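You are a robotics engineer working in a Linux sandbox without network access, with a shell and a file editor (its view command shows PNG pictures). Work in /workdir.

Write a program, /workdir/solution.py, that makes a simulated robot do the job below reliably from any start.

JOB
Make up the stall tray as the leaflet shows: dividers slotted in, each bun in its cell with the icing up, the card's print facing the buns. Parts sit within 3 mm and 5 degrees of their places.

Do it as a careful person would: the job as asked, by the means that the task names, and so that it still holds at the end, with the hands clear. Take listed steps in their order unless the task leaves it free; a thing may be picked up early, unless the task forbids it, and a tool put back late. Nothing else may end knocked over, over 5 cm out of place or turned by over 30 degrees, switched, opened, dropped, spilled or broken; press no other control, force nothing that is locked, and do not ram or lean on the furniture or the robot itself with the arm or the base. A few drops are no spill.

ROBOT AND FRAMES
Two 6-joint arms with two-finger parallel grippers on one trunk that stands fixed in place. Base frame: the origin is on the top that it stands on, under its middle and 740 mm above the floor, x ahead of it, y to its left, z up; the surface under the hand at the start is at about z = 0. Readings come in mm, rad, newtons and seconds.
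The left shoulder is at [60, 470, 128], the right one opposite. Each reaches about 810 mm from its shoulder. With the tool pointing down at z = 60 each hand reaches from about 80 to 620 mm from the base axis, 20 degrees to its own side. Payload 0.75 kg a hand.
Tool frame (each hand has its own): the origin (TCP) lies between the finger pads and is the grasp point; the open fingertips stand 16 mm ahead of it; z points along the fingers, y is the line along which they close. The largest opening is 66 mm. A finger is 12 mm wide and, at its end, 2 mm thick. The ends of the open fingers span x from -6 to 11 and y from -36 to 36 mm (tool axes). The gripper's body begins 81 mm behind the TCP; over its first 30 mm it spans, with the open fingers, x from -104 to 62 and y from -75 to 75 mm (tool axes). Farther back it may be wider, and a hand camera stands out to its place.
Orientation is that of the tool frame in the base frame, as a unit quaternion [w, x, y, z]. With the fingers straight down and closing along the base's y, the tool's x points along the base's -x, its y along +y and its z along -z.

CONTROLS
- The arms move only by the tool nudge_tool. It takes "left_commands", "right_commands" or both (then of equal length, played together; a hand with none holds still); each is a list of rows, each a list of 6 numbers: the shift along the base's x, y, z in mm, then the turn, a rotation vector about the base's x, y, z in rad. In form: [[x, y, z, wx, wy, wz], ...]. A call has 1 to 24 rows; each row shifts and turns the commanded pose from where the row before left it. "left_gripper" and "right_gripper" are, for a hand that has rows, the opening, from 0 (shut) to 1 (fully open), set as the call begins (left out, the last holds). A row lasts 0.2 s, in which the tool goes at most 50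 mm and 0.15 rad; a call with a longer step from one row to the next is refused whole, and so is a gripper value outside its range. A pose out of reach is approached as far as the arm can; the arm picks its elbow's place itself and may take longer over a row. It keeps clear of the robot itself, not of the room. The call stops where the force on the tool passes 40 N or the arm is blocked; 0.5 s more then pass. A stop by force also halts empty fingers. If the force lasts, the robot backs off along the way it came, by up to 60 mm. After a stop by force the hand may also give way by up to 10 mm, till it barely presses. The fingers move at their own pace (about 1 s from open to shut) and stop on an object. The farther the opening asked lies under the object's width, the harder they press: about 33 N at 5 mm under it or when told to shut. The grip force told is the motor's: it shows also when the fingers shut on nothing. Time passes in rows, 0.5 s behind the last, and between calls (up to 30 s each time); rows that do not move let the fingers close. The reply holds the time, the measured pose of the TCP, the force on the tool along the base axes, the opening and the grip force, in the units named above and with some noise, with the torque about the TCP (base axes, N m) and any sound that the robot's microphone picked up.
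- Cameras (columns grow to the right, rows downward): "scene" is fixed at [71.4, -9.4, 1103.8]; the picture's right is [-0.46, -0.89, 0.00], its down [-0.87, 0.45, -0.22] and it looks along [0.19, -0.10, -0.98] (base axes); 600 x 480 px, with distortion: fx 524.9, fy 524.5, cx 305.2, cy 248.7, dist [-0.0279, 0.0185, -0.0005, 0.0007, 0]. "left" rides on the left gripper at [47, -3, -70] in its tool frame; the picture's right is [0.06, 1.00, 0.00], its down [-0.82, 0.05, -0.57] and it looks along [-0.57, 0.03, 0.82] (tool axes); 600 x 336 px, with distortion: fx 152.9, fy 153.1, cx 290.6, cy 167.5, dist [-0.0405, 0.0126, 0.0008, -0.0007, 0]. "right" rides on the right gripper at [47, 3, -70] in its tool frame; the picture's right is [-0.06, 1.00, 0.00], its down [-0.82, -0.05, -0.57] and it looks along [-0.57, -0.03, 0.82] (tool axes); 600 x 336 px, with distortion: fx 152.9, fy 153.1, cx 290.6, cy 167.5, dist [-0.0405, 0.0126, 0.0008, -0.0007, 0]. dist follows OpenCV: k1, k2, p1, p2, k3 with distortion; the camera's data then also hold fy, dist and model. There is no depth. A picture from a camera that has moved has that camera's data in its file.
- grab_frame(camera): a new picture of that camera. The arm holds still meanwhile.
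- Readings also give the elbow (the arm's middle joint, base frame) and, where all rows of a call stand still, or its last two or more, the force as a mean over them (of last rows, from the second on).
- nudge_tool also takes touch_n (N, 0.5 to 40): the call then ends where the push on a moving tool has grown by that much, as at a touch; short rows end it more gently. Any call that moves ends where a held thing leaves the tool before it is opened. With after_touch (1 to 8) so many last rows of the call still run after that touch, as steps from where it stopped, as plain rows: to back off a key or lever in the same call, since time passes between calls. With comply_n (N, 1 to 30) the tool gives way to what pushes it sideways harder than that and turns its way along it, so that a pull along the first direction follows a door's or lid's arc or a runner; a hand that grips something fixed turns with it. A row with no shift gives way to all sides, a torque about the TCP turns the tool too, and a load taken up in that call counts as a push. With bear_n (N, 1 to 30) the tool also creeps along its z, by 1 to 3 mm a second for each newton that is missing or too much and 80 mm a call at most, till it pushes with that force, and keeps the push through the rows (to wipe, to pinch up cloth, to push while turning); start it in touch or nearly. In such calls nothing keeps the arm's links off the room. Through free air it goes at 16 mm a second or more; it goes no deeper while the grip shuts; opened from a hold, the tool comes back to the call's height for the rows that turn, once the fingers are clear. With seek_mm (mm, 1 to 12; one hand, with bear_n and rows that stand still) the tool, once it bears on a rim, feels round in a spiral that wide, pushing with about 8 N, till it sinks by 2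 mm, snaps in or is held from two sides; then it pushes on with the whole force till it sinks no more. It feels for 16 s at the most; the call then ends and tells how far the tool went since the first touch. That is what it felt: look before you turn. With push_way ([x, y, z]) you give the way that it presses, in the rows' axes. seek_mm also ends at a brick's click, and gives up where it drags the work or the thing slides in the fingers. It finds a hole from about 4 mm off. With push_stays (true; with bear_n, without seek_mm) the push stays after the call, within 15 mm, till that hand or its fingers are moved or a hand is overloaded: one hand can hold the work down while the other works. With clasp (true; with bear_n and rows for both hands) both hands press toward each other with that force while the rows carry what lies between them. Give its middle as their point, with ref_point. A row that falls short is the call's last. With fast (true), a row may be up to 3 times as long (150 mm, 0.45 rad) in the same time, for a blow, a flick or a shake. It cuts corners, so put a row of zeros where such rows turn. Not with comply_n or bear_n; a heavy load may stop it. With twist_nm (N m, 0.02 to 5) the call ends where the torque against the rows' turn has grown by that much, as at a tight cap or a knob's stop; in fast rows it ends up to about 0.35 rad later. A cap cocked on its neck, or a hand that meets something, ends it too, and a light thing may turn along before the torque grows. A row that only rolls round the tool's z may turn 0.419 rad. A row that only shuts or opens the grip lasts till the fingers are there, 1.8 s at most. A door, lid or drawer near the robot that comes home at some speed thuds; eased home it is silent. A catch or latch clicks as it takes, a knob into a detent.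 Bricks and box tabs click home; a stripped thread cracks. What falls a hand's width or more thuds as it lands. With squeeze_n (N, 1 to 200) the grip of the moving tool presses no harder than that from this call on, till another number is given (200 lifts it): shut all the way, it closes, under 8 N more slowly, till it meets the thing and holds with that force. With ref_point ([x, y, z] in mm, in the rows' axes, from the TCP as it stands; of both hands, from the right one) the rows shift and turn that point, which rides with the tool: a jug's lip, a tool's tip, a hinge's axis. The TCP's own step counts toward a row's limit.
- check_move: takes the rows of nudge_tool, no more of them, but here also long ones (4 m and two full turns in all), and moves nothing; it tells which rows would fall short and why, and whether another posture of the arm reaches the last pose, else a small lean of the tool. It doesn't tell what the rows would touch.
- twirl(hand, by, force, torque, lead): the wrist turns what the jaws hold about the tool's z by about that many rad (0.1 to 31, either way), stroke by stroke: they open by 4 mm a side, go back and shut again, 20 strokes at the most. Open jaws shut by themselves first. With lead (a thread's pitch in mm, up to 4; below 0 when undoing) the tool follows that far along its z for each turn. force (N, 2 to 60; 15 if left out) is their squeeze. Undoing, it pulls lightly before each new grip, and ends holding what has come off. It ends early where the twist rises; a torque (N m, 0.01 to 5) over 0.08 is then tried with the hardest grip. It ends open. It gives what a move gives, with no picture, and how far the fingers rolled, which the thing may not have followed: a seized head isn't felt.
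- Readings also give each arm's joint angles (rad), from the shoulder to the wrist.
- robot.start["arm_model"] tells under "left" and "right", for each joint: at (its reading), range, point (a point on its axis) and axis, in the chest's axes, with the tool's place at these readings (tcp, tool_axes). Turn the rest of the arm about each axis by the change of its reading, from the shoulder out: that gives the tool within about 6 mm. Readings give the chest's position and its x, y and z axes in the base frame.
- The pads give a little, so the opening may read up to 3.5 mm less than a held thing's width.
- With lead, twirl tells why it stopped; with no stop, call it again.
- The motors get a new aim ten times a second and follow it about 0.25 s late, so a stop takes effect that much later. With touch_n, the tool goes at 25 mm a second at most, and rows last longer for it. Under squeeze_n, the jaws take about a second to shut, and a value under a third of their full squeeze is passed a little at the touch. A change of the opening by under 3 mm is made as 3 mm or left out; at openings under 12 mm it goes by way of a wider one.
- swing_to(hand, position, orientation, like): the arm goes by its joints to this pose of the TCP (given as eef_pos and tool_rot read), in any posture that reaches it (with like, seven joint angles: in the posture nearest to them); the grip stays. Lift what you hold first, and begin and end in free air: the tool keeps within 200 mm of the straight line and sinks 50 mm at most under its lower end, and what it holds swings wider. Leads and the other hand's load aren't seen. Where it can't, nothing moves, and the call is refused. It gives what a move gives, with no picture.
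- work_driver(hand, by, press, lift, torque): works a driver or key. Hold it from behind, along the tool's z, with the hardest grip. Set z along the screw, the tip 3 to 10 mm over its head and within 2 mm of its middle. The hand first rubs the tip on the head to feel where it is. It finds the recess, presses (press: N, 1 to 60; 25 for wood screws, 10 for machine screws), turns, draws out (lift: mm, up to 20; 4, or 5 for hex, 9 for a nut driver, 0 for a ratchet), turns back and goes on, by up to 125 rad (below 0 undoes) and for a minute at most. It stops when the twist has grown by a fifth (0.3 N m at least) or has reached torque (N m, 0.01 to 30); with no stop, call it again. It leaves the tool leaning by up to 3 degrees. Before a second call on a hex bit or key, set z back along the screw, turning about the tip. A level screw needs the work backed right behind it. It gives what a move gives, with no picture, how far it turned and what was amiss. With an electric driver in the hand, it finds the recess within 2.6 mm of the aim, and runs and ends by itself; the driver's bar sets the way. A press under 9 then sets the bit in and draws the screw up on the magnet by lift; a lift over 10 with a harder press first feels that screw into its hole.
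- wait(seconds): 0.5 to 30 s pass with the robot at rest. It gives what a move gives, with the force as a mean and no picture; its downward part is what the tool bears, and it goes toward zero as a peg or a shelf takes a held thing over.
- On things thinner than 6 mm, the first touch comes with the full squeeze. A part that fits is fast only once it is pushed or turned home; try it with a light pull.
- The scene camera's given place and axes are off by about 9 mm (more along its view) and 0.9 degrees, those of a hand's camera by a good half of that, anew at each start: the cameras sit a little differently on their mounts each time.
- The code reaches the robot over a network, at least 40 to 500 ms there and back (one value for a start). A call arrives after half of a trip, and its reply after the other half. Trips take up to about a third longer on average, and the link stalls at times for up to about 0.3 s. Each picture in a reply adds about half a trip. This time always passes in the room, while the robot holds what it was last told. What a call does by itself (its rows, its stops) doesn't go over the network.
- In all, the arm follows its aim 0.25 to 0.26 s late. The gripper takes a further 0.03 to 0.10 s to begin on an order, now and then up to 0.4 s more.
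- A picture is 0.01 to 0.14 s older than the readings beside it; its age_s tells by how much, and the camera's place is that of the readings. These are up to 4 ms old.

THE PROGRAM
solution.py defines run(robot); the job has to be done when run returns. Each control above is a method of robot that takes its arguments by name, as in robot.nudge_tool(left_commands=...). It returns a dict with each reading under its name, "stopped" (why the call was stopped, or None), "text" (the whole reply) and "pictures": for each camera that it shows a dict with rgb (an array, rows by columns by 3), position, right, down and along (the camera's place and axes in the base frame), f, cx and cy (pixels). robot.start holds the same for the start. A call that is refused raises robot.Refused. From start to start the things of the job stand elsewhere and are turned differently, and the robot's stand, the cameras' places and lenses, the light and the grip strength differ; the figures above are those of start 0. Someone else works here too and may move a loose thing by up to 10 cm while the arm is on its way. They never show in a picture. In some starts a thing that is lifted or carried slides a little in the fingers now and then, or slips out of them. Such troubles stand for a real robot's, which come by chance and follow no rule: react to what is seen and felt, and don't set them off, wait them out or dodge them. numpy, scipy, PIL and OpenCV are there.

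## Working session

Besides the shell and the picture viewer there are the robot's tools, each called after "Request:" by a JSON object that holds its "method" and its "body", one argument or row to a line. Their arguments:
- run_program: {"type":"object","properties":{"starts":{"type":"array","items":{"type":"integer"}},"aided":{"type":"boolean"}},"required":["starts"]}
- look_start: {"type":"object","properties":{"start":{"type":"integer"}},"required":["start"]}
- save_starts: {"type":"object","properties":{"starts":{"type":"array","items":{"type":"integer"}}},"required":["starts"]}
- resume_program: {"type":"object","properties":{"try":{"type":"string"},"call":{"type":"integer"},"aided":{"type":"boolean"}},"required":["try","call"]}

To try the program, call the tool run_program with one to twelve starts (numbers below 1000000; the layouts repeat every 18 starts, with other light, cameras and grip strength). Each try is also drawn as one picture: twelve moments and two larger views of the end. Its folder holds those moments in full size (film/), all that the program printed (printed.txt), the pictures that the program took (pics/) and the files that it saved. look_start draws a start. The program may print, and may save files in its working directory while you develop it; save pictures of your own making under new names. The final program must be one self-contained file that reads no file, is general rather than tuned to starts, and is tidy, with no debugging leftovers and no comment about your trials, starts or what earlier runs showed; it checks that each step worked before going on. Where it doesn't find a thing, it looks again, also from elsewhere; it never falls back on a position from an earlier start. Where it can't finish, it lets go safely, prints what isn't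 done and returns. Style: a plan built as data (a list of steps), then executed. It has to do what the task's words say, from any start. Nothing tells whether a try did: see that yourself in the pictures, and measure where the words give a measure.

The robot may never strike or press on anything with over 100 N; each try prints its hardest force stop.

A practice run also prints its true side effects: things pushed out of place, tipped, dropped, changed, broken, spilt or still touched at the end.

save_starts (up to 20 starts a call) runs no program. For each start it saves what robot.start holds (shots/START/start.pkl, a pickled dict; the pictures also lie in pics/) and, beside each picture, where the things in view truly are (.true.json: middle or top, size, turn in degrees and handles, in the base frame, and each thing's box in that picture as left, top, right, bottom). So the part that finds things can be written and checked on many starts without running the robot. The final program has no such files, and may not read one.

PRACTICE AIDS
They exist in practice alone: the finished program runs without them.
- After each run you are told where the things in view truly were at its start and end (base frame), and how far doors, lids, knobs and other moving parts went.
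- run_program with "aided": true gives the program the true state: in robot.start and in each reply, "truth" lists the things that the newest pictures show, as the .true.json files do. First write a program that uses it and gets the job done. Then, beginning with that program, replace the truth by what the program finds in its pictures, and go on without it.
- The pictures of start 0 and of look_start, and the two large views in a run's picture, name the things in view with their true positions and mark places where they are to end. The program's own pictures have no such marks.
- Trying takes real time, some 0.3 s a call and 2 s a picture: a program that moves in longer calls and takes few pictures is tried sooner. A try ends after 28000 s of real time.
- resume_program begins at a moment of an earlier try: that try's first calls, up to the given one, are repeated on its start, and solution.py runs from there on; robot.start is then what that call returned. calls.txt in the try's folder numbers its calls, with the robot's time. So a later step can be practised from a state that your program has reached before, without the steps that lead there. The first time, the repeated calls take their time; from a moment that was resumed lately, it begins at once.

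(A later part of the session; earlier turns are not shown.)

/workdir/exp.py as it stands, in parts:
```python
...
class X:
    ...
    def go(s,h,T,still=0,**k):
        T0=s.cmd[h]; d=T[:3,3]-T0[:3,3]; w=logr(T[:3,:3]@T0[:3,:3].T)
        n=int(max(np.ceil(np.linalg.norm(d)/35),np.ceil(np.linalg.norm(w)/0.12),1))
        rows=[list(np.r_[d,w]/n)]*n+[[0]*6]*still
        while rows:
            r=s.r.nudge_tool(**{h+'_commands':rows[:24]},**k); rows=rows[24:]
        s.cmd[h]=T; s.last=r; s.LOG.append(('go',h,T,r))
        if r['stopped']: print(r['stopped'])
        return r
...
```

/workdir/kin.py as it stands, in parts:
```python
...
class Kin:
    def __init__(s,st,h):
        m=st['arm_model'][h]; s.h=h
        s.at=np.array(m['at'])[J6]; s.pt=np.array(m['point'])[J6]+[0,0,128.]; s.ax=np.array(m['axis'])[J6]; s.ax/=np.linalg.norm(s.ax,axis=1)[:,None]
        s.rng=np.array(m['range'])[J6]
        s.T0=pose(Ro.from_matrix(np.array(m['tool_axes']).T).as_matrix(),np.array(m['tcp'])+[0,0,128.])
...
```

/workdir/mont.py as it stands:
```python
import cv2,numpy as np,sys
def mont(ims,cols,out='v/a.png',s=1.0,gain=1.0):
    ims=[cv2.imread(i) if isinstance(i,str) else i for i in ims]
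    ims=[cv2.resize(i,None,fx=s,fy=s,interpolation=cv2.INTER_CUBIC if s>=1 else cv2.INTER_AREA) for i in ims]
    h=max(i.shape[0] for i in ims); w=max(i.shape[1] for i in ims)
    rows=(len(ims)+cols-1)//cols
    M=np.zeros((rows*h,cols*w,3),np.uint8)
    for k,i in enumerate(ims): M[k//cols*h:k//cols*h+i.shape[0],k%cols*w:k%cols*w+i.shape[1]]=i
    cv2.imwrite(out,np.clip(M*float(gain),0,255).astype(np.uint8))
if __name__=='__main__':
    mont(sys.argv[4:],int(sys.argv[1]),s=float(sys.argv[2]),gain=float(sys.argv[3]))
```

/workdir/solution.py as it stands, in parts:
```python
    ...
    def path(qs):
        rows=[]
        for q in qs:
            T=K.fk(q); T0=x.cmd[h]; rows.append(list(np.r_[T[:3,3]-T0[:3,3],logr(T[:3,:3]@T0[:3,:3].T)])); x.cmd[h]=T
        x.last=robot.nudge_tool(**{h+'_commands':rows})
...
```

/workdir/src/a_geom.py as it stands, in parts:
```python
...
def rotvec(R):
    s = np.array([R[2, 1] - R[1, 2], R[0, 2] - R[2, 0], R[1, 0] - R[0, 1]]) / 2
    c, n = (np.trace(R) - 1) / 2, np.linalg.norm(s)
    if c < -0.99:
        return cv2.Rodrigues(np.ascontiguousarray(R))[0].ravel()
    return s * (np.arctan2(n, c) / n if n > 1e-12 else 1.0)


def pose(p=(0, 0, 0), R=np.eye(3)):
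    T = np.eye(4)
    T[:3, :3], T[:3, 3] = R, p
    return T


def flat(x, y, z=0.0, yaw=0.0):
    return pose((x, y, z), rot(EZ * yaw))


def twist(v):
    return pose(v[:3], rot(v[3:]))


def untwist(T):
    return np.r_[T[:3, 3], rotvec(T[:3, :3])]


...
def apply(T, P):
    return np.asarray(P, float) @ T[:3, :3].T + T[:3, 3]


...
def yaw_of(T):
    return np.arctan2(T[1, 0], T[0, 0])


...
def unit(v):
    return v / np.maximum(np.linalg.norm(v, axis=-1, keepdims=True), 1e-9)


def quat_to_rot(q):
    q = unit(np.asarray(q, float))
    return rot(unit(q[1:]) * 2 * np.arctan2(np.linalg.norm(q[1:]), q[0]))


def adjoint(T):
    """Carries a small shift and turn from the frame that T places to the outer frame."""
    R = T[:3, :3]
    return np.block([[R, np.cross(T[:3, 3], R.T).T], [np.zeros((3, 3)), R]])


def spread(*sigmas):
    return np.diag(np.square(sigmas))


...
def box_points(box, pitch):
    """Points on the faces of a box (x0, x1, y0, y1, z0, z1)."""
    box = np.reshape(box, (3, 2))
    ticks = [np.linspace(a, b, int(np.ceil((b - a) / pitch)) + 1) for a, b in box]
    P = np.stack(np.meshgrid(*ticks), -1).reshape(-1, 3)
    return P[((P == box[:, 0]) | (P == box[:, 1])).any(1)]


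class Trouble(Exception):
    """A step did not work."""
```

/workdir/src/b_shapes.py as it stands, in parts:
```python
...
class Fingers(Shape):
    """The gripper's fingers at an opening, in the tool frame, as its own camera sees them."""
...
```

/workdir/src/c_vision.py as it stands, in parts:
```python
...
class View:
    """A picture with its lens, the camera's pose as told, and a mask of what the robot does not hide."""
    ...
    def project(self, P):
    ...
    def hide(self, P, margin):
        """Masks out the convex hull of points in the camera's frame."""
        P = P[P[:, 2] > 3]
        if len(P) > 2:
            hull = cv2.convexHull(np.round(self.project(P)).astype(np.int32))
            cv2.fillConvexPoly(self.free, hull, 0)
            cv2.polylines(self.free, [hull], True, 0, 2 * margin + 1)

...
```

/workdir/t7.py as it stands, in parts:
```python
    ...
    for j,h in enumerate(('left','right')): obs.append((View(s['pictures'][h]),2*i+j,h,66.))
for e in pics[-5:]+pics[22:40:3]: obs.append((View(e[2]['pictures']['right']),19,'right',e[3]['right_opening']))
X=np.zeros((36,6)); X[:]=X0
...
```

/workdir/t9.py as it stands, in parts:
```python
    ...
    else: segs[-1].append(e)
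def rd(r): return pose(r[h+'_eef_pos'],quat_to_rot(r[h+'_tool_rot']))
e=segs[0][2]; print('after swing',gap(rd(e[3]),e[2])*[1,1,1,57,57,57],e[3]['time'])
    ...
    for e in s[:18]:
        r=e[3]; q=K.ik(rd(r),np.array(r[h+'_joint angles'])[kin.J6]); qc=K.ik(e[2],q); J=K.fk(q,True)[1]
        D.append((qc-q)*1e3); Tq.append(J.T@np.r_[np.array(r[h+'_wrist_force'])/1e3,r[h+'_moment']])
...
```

View /workdir/v/a.png

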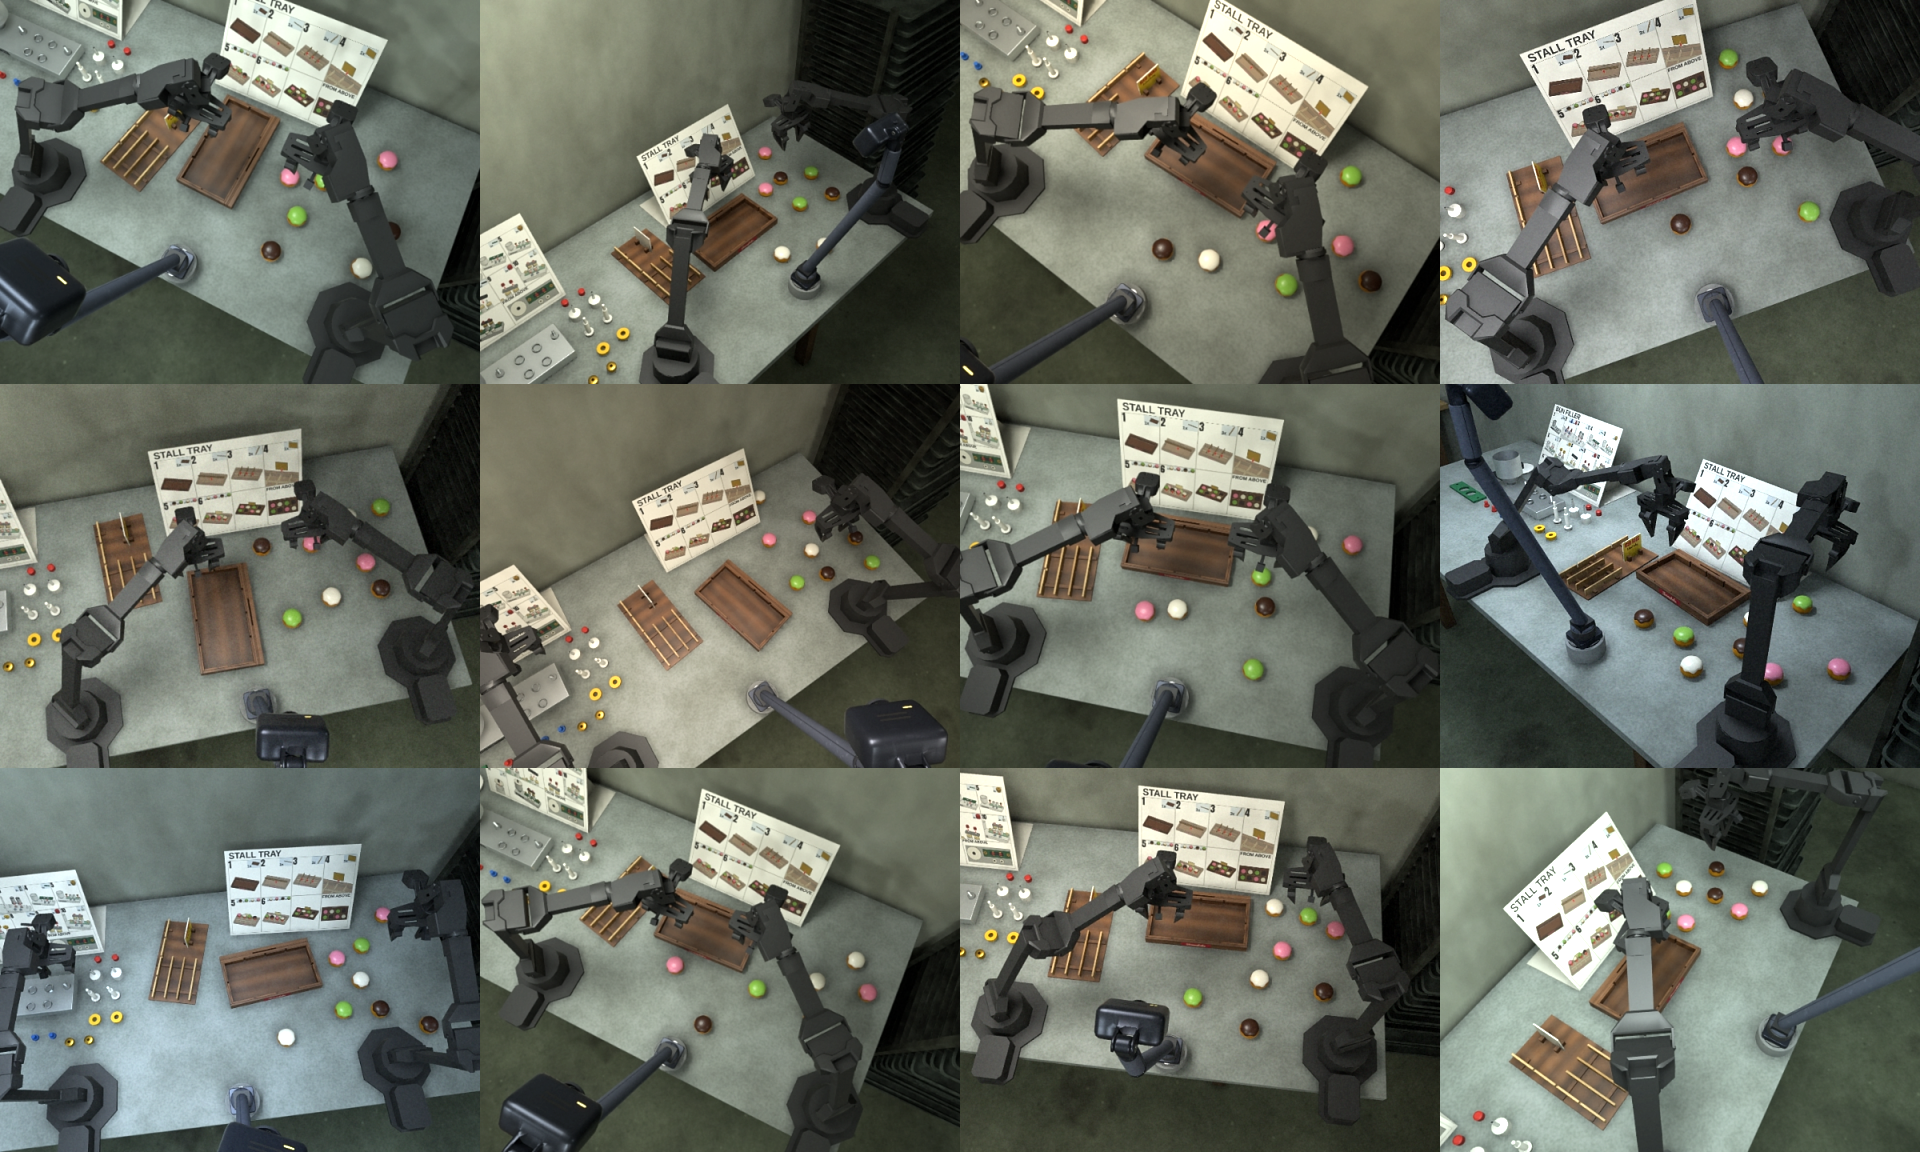

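```bash
cd /workdir && cat > src/d_arm.py <<'E'


# ---------------------------------------------------------------- the arms
# Joints: waist, shoulder, elbow, forearm roll, wrist, tool roll.

UPPER_ARM, FOREARM, HAND = (59.4, 0.0, 300.0), 300.0, 200.0
LOWEST = np.array([-2.9, -1.7, 0.55, -1.5, 0.2, -2.97])
HIGHEST = np.array([2.9, 1.15, 2.95, 1.5, 2.12, 2.97])
FULL_OPENING = 66.0
MOUNTS = {"left": twist([47.2051, -2.9418, -70.0181, -0.49, -0.461, 1.4597]),
          "right": twist([47.208, 2.6684, -70.0647, -0.4685, -0.4974, 1.5745])}
HOUSING = np.vstack([box_points(box, 22) for box in ((-40, 62, -75, 75, -125, -81), (-106, -40, -28, 28, -160, -81),
                                                     (-38, 38, -42, 42, -230, -125))])


def finger_points(opening):
    """Points along the corners of both fingers, in the tool frame."""
    z = np.array([16, 11, 5, -3, -12, -24, -40, -58, -80])
    back, front = np.interp(z, (-58, 16), (-30, -3)), np.interp(z, (-50, -28, 16), (27, 17, 9))
    inner, outer = np.interp(z, (-55, 16), (7, 0)), np.interp(z, (-50, -28, 10, 16), (29, 21, 3.5, 2))
    P = np.vstack([np.c_[x, y + opening / 2, z] for x in (back, front) for y in (inner, outer)])
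    return np.vstack([P, P * [1, -1, 1]])


def tool_pose(p, heading, lean=0.0):
    """The tool at p, pointing down and by lean toward the heading, its camera looking that way."""
    return pose(p, rot(EZ * heading) @ rot(EY * (np.pi - lean)))


class Arm:
    """One arm, in terms of its readings. Its soft joints are led by their sag and friction."""

    def __init__(self, robot, side):
        self.robot, self.side, self.mount = robot, side, MOUNTS[side]
        self.shoulder = np.add(robot.start["arm_model"][side]["point"][1], robot.start["chest position"])
        self.trim, self.aim = np.zeros((2, 6)), None
        self.read(robot.start)

    def links(self, q):
        """Poses of the elbow, the wrist and the tool."""
        elbow = pose(self.shoulder, rot(EZ * q[0]) @ rot(EY * q[1])) @ pose(UPPER_ARM, rot(EY * q[2]) @ rot(EZ * q[3]))
        wrist = elbow @ pose(EZ * FOREARM, rot(EY * q[4]) @ rot(EZ * q[5]))
        return elbow, wrist, wrist @ pose(EZ * HAND)

    def forward(self, q):
        return self.links(q)[2]

    def inverse(self, T):
        x, y, z = T[:3, 3] - HAND * T[:3, 2] - self.shoulder
        upper, crook = np.linalg.norm(UPPER_ARM), np.arctan2(UPPER_ARM[0], UPPER_ARM[2])
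        bend = np.arccos(np.clip((x * x + y * y + z * z - upper ** 2 - FOREARM ** 2) / (2 * upper * FOREARM), -1, 1))
        tip = np.arctan2(np.hypot(x, y), z) - np.arctan2(FOREARM * np.sin(bend), upper + FOREARM * np.cos(bend))
        waist = np.arctan2(y, x)
        M = (rot(EZ * waist) @ rot(EY * (tip + bend))).T @ T[:3, :3]
        return np.array([waist, tip - crook, bend + crook, np.arctan2(M[1, 2], M[0, 2]),
                         np.arccos(np.clip(M[2, 2], -1, 1)), np.arctan2(M[2, 1], -M[2, 0])])

    def read(self, reply):
        self.q = self.inverse(pose(reply[self.side + "_eef_pos"], quat_to_rot(reply[self.side + "_tool_rot"])))
        self.opening, self.angles = reply[self.side + "_opening"], list(reply[self.side + "_joint angles"])

    def lead(self, q, way):
        """The joint aim that has the arm at q while its joints run the given ways (-1 to 1)."""
        sag = np.array([0, -16 * np.sin(q[1] + 0.2) - 10 * np.sin(q[1] + q[2]), -8, 0, 0, 0])
        friction = np.array([2, 11 + 0.38 * abs(sag[1]), 9, 4, 5, 2.5])
        return q + (sag + way * friction) / 1000 + self.trim[0] + way * self.trim[1]

    def take_charge(self):
        """Sets the aim to where the arm stands, for when it is not known where the aim lies."""
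        self.aim = self.forward(self.lead(self.q, 0))
        w = rotvec(self.aim[:3, :3])
        half = np.linalg.norm(w) / 2
        self.read(self.robot.swing_to(hand=self.side, position=self.aim[:3, 3].tolist(), like=self.angles,
                                      orientation=[np.cos(half), *(unit(w) * np.sin(half))]))

    def send(self, aims, **options):
        """Runs the commanded pose through the aims."""
        rows = []
        for aim in aims:
            step = gap(aim, self.aim)
            parts = int(max(np.linalg.norm(step[:3]) / 48, np.linalg.norm(step[3:]) / 0.145)) + 1
            rows, self.aim = rows + [(step / parts).tolist()] * parts, aim
        for chunk in np.array_split(rows, (len(rows) + 23) // 24):
            reply = self.robot.nudge_tool(**{self.side + "_commands": chunk.tolist()}, **options)
            self.read(reply)
            reason = reply["stopped"] or next((key for key in reply if "out of reach" in key), None)
            if reason:
                self.take_charge()
                raise Trouble(f"the {self.side} arm was stopped: {reason}")

    def follow(self, path, rest=True, **options):
        """Leads the joints along a path, a row for each point; at rest the lead is taken off so that they stay."""
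        aims, way = [], np.zeros(6)
        for q, step in zip(path, np.diff(np.vstack([self.q, path]), axis=0)):
            way = np.clip(way + step / 0.0006, -1, 1)
            aims.append(self.forward(self.lead(q, way)))
        self.send(aims + ([aims[-1]] * 2 + [self.forward(self.lead(path[-1], 0))] if rest else []), **options)
        return way

    def reach(self, path, **options):
        """Follows a path through free air and learns from where the joints end."""
        way = self.follow(path, **options)
        short = np.clip(path[-1] - self.q, -0.008, 0.008) * (np.abs(way) == 1)
        self.trim = np.clip(self.trim + 0.3 * np.array([short, short * way]), -0.008, 0.008)

    def set_opening(self, opening, **options):
        self.send([self.aim], **{self.side + "_gripper": float(np.clip(opening / FULL_OPENING, 0, 1))}, **options)


class Belief:
    """A Kalman filter over the errors of both arms and the scene camera and the places of tray and stand.

    An arm has six joint offsets, two joints' give under its weight, and the shift and turn of its hand."""

    SLOTS = {"left": np.r_[0:14], "right": np.r_[14:28], "scene": np.r_[28:34], "tray": np.r_[34:37],
             "stand": np.r_[37:40]}
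    SCATTER = {"hand": spread(0.5, 0.5, 0.5, *[0.15 * DEG] * 3), "scene": spread(1.5, 1.5, 6, 0.02, 0.02, 0.3 * DEG)}

    def __init__(self, arms):
        arm = [*np.array([1.2, 1.5, 1.5, 2.5, 2, 2, 0.4, 0.4]) * DEG, 1, 1, 1, *[0.4 * DEG] * 3]
        self.arms, self.x = arms, np.zeros(40)
        self.P = spread(*arm, *arm, 6, 6, 9, *[0.6 * DEG] * 3, *[1.0] * 6)

    @staticmethod
    def _offsets(e, q):
        return e[:6] + [0, e[6] * np.sin(q[1] + 0.2), e[7] * np.sin(q[1] + q[2]), 0, 0, 0]

    def tool(self, arm, q=None, x=None):
        """Where the tool truly is at the readings q."""
        q, e = arm.q if q is None else q, (self.x if x is None else x)[self.SLOTS[arm.side]]
        return arm.forward(q + self._offsets(e, q)) @ twist(e[8:])

    def joints(self, arm, T):
        """The readings at which the tool truly is at T."""
        e = self.x[self.SLOTS[arm.side]]
        q = arm.inverse(T @ inv(twist(e[8:])))
        return q - self._offsets(e, q - e[:6])

    def eye(self, view, x=None):
        if view.camera == "scene":
            return view.told @ twist((self.x if x is None else x)[self.SLOTS["scene"]])
        arm = self.arms[view.camera]
        return self.tool(arm, arm.inverse(view.told @ inv(MOUNTS[arm.side])), x) @ arm.mount

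    def place(self, name, x=None):
        px, py, yaw = (self.x if x is None else x)[self.SLOTS[name]]
        return flat(px, py, 0, yaw)

    def put(self, name, T):
        i = self.SLOTS[name]
        self.x[i], self.P[i], self.P[:, i] = (T[0, 3], T[1, 3], yaw_of(T)), 0, 0
        self.loosen(name, 25, 4 * DEG)

    def loosen(self, name, shift, turn):
        i = self.SLOTS[name]
        self.P[np.ix_(i, i)] += spread(shift, shift, turn)

    def _linear(self, view, name, x, around):
        """How the thing's pose in the camera differs from around, and how that changes with the state."""
        def miss(x):
            return untwist(inv(self.eye(view, x) @ around) @ self.place(name, x))
        base, J = miss(x), np.zeros((6, len(x)))
        for i in np.r_[self.SLOTS[view.camera], self.SLOTS[name]]:
            J[:, i] = (miss(x + 1e-5 * np.eye(len(x))[i]) - base) / 1e-5
        return base, J

    def scatter(self, view):
        return self.SCATTER["scene" if view.camera == "scene" else "hand"]

    def expect(self, view, name):
        """The pose in which the camera should see the thing, and its covariance."""
        guess = inv(self.eye(view)) @ self.place(name)
        J = self._linear(view, name, self.x, guess)[1]
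        return guess, J @ self.P @ J.T + self.scatter(view)

    def learn(self, view, name, fit):
        """Takes in a fit. Gives the thing's pose as this picture has it, which holds best close to this posture."""
        noise = np.linalg.inv(fit.info + 1e-6 * np.eye(6)) + self.scatter(view)
        guess, doubt = self.expect(view, name)
        miss = untwist(inv(guess) @ fit.T)
        if miss @ np.linalg.solve(doubt + noise, miss) > 25:
            self.loosen(name, 25, 4 * DEG)
        x = self.x
        for _ in range(4):
            miss, J = self._linear(view, name, x, fit.T)
            gain = np.linalg.solve(J @ self.P @ J.T + noise, J @ self.P).T
            x = self.x + gain @ (J @ (x - self.x) - miss)
        keep = np.eye(len(x)) - gain @ J
        self.x, self.P = x, keep @ self.P @ keep.T + gain @ noise @ gain.T
        guess = inv(self.eye(view)) @ self.place(name)
        pull = fit.info @ untwist(inv(guess) @ fit.T)
        return self.place(name) @ twist(np.linalg.solve(fit.info + np.linalg.inv(self.scatter(view)), pull))
E
cat > lib.py <<'E'
import glob,pickle,json,time,sys
for f in sorted(glob.glob('/workdir/src/*.py')): exec(compile(open(f).read(),f,'exec'))
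from mont import mont
np.set_printoptions(precision=2,suppress=True,linewidth=190)
def start(i): return pickle.load(open(f'/workdir/shots/{i}/start.pkl','rb'))
def truth(i): return json.load(open(f'/workdir/shots/{i}/pics/000_scene.true.json'))['things']
class Dummy:
    def __init__(s,st): s.start=st
def draw(view,fits,s=2,gain=1.3,mask=True):
    im=np.clip(view.image[...,::-1]*gain,0,255)
    if mask: im[view.free==0]=im[view.free==0]*.7+[50,0,0]
    im=cv2.resize(im.astype(np.uint8),None,fx=s,fy=s,interpolation=cv2.INTER_CUBIC)
    for f in fits:
        if len(f.points)==0: continue
        uv=(view.project(apply(f.T,f.points))+.5)*s-.5
        for p,w in zip(uv,f.found): cv2.circle(im,(int(p[0]*8),int(p[1]*8)),6,(0,int(255*w),int(255*(1-w))),-1,cv2.LINE_AA,3)
    return im
E
cat > t11.py <<'E'
from lib import *
ims=[]
old=pickle.load(open('fing3.pkl','rb'))[1]
for i in range(18):
    s=start(i)
    for j,h in enumerate(('left','right')):
        a=Arm(Dummy(s),h); T=pose(s[h+'_eef_pos'],quat_to_rot(s[h+'_tool_rot'])); v=View(h,s['pictures'][h])
        if i<2: print(a.q,s[h+'_joint angles'],gap(a.forward(a.q),T),gap(v.told@inv(MOUNTS[h]),T)*[1,1,1,57,57,57])
        t=time.time(); F=Fingers(66); g=inv(MOUNTS[h]); A=adjoint(MOUNTS[h]); D=A@spread(3,3,6,*[.35*DEG]*3)@A.T
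        fs=[Fit(v,F,g,D,(),((16,7),*WIDE[1:]),twist([x,0,z,0,0,0])@g) for z in(-10,0,10) for x in(-4,4)]
        f=max(fs,key=lambda f:f.score); e=untwist(g@inv(f.T))
        print(i,h,np.array([f.score for f in fs]),e*[1,1,1,57,57,57],'%.2f'%(time.time()-t))
        for H in F.hulls: v.hide(apply(f.T,H),2)
        if i in(0,3,8): ims.append(draw(v,[f],1.5,2.0))
mont(ims,2)
E
python3 t11.py
```

```text
[-1.1   0.58  0.76  0.    1.81 -1.1 ] [1.098, 0.583, 0.0, 0.761, 0.002, 1.815, 1.096] [ 0. -0.  0. -0. -0.  0.] [ 0.32  0.34 -0.   -0.06  0.05 -0.01]
0 left [0.42 0.53 0.3  0.43 0.84 0.84] [ 3.14  2.73 -5.67  0.17 -0.04 -0.03] 0.09
[ 0.65 -0.09  1.4  -0.    1.84  0.65] [0.651, -0.093, 0.0, 1.407, 0.0, 1.84, 0.649] [ 0.  0.  0. -0.  0.  0.] [ 1.03  0.52  0.04  0.04  0.04 -0.01]
0 right [0.54 0.34 0.79 0.79 0.79 0.72] [-1.92 -2.65 -0.84  0.08 -0.15 -0.43] 0.10
[-1.07  0.45  0.8  -0.    1.9  -1.07] [1.07, 0.449, 0.0, 0.801, 0.0, 1.904, 1.068] [ 0.  0.  0.  0.  0. -0.] [-0.1  -0.12 -0.06 -0.03 -0.01  0.09]
1 left [0.56 0.56 0.3  0.85 0.26 0.13] [-3.49  2.56  7.56 -0.3  -0.14 -0.53] 0.09
[ 0.85 -0.06  1.36  0.    1.85  0.85] [0.853, -0.063, 0.0, 1.367, 0.0, 1.848, 0.852] [ 0.  0.  0. -0. -0. -0.] [-0.69 -1.02  0.09 -0.11 -0.01  0.02]
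1 right [0.45 0.44 0.8  0.8  0.44 0.8 ] [-4.63  1.97  1.92  0.18 -0.19 -0.2 ] 0.09
2 left [0.83 0.35 0.31 0.44 0.47 0.35] [ 2.51 -5.61  6.5  -0.27  0.29 -0.02] 0.09
2 right [0.42 0.43 0.71 0.7  0.45 0.25] [ 2.55  3.45  3.63  0.3   0.14 -0.39] 0.09
3 left [0.46 0.47 0.81 0.32 0.81 0.37] [ 6.96  0.37  0.42  0.28 -0.14  0.3 ] 0.08
3 right [0.44 0.4  0.74 0.18 0.72 0.1 ] [ 7.93  1.47 -1.69  0.12 -0.08 -0.54] 0.09
4 left [0.52 0.1  0.81 0.16 0.81 0.35] [ 7.91 -3.4  -2.17 -0.11  0.32 -0.43] 0.08
4 right [0.47 0.41 0.72 0.69 0.69 0.72] [ 2.05 -0.27 -4.53  0.31 -0.02  0.15] 0.08
5 left [0.22 0.21 0.44 0.43 0.77 0.77] [  0.51  -3.76 -10.68   0.35  -0.16   0.05] 0.08
5 right [0.41 0.41 0.56 0.45 0.81 0.81] [  0.48   2.87 -11.14   0.1    0.44  -0.35] 0.08
6 left [0.47 0.3  0.84 0.84 0.47 0.84] [-0.66 -2.21  0.85  0.5  -0.24 -0.29] 0.09
6 right [0.43 0.43 0.56 0.51 0.47 0.42] [ 3.47  1.21  2.95 -0.03 -0.63 -0.13] 0.09
7 left [0.8  0.8  0.8  0.41 0.14 0.25] [ 3.73  2.    7.9  -0.24 -0.25 -0.44] 0.09
7 right [0.47 0.46 0.5  0.25 0.3  0.29] [ 3.05  2.96  3.52  0.13 -0.06  0.12] 0.09
8 left [0.39 0.37 0.47 0.47 0.79 0.79] [-0.26  0.45 -6.84 -0.1  -0.26 -0.42] 0.08
8 right [0.67 0.67 0.37 0.41 0.37 0.28] [ 4.66  0.18  9.26  0.16 -0.16  0.26] 0.08
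9 left [0.37 0.3  0.82 0.33 0.76 0.76] [ 3.51 -4.19 -2.91 -0.54  0.14 -0.17] 0.09
9 right [0.38 0.51 0.33 0.48 0.32 0.76] [-2.58  4.44 -1.95 -0.73 -0.16  0.21] 0.08
10 left [0.5  0.45 0.51 0.44 0.84 0.84] [-0.7  -0.72 -9.21 -0.64  0.67 -0.36] 0.08
10 right [0.51 0.7  0.42 0.4  0.34 0.28] [-4.76 -2.56  6.09  0.61  0.3   0.33] 0.08
11 left [0.41 0.4  0.83 0.83 0.83 0.4 ] [ 2.09 -1.75  0.9  -0.05  0.14  0.34] 0.08
11 right [0.47 0.29 0.77 0.41 0.77 0.77] [ 3.97 -3.46 -5.33  0.14 -0.39 -0.02] 0.08
12 left [0.49 0.26 0.83 0.83 0.83 0.83] [ 2.79 -4.33 -2.25 -0.18 -0.03  0.02] 0.09
12 right [0.55 0.55 0.59 0.8  0.24 0.8 ] [-3.96  1.91 -2.05  0.34  0.04  0.41] 0.09
13 left [0.83 0.83 0.83 0.83 0.39 0.37] [ 2.5   0.85  6.73  0.28 -0.63 -0.17] 0.08
13 right [0.6  0.34 0.5  0.8  0.8  0.8 ] [ 4.24  1.7  -4.72  0.21  0.38 -0.1 ] 0.08
14 left [0.54 0.47 0.81 0.81 0.81 0.81] [-0.15  0.67 -2.82 -0.4   0.03 -0.18] 0.08
14 right [0.68 0.68 0.35 0.37 0.31 0.35] [ 1.1  -0.55  9.84  0.41  0.23  0.49] 0.08
15 left [0.41 0.35 0.84 0.84 0.84 0.46] [-0.15 -5.15  0.54 -0.29 -0.08  0.37] 0.08
15 right [0.53 0.46 0.76 0.76 0.48 0.48] [-0.89  0.06 -0.03  0.05  0.16  0.11] 0.09
16 left [0.34 0.43 0.31 0.44 0.82 0.82] [ 0.67  4.39 -6.98  0.53  0.05  0.38] 0.08
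16 right [0.36 0.42 0.75 0.75 0.45 0.43] [ 1.82 -2.65 -0.03 -0.23  0.5   0.4 ] 0.08
17 left [0.8  0.8  0.35 0.8  0.3  0.34] [-5.02 -0.74 10.91 -0.12  0.19  0.41] 0.08
17 right [0.42 0.4  0.37 0.27 0.36 0.27] [ 2.2   1.3  10.48 -0.28 -0.36  0.16] 0.08
```

View /workdir/v/a.png

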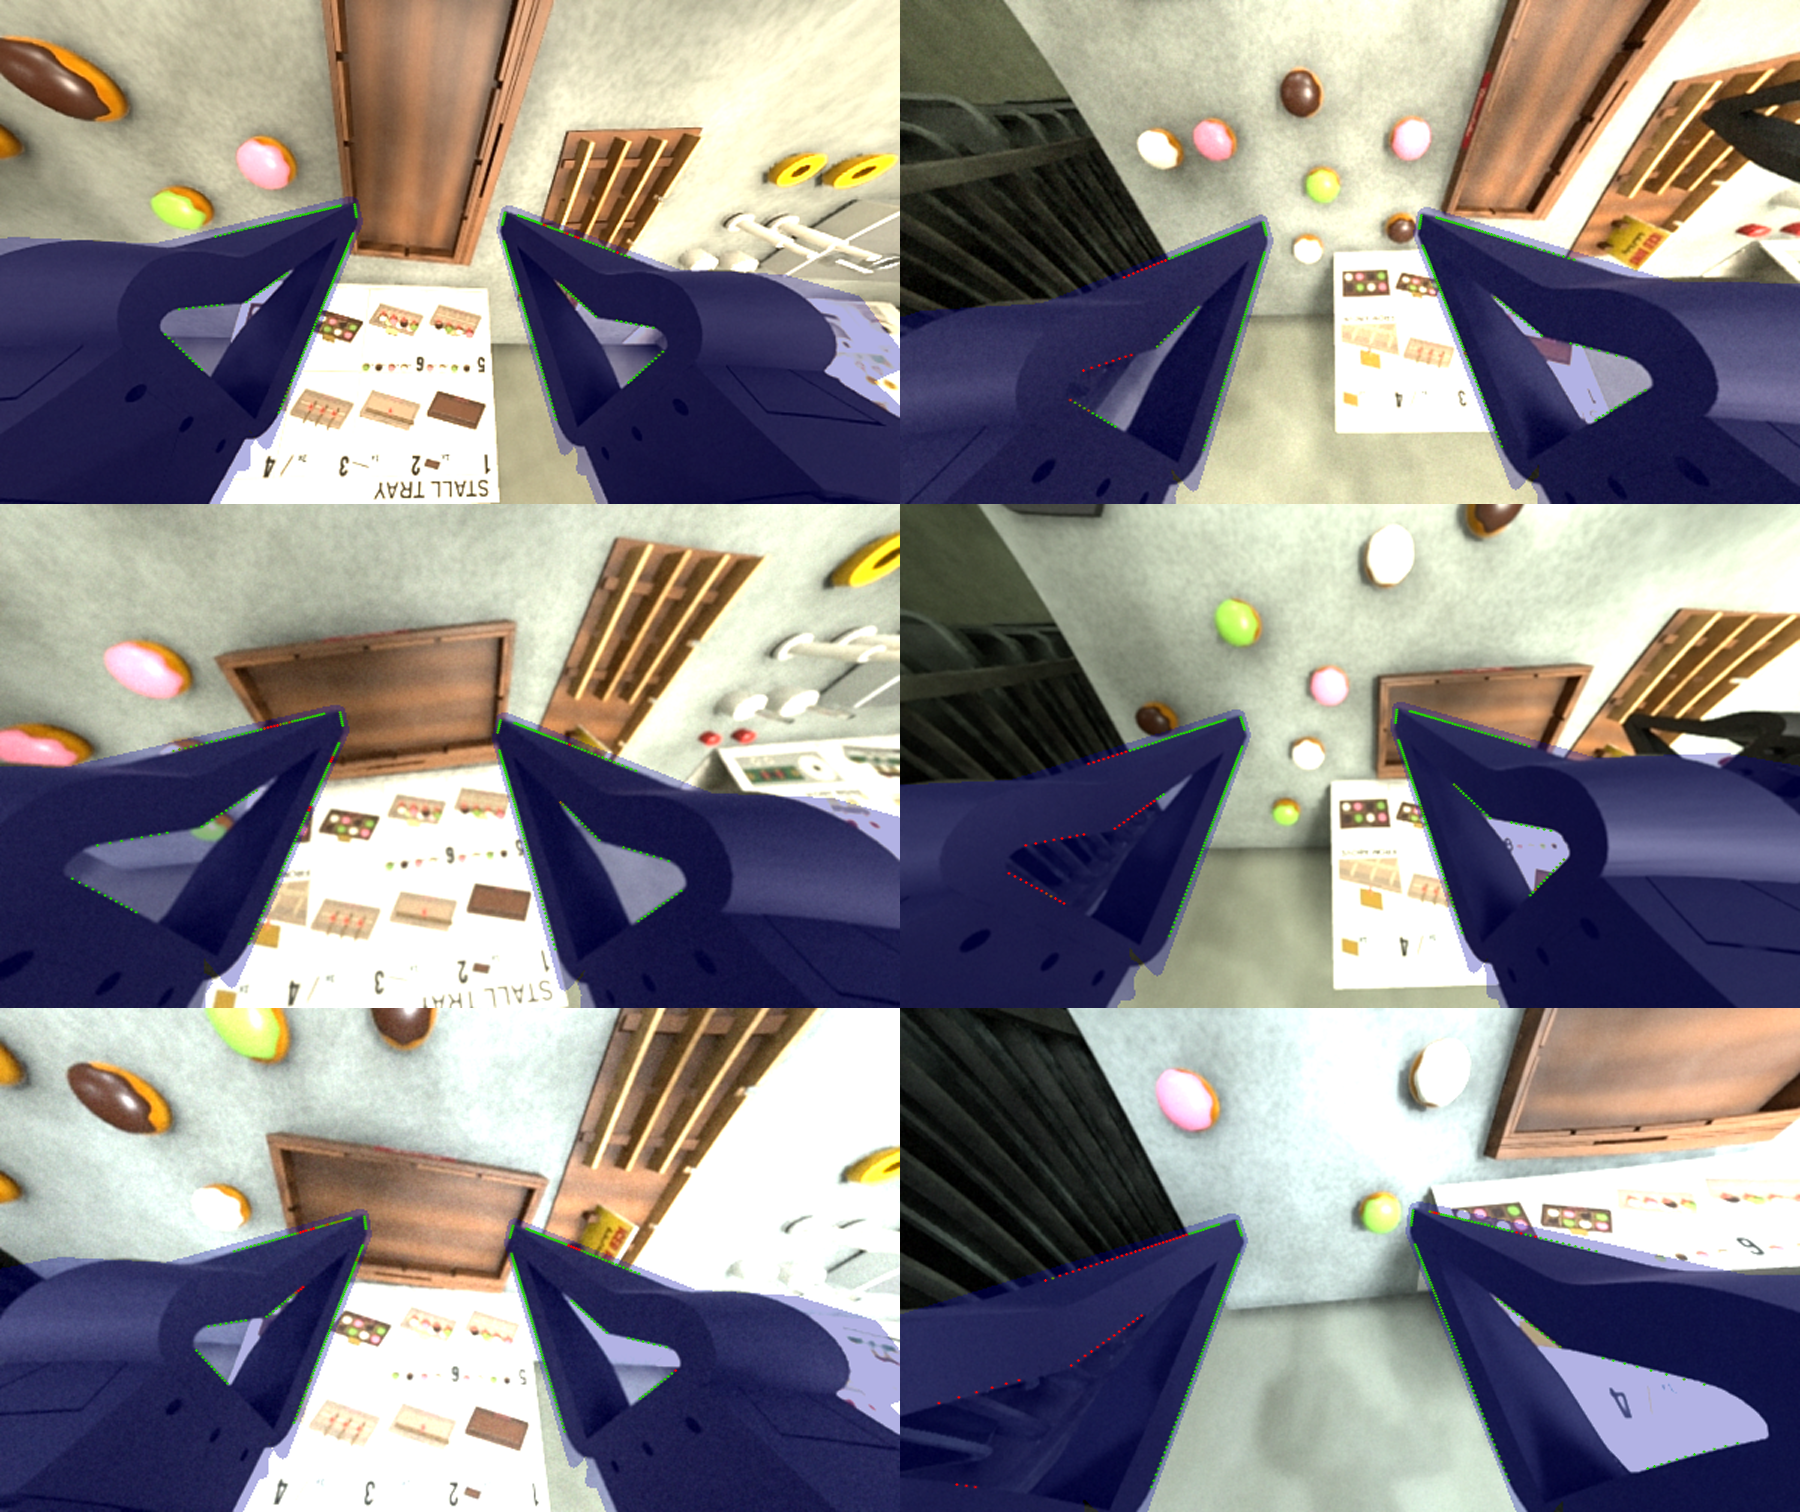

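```bash
cd /workdir && cat > t12.py <<'E'
from lib import *
L=pickle.load(open('runs/005_start9/log.pkl','rb'))
pics=[e for e in L if e[0]=='pic' and e[1]=='right']
print(len(pics))
mont([e[2]['pictures']['right']['rgb'][:200,:,::-1] for e in pics[0:48:2]],3,gain=1.3)
E
python3 t12.py
```

```text
63
```

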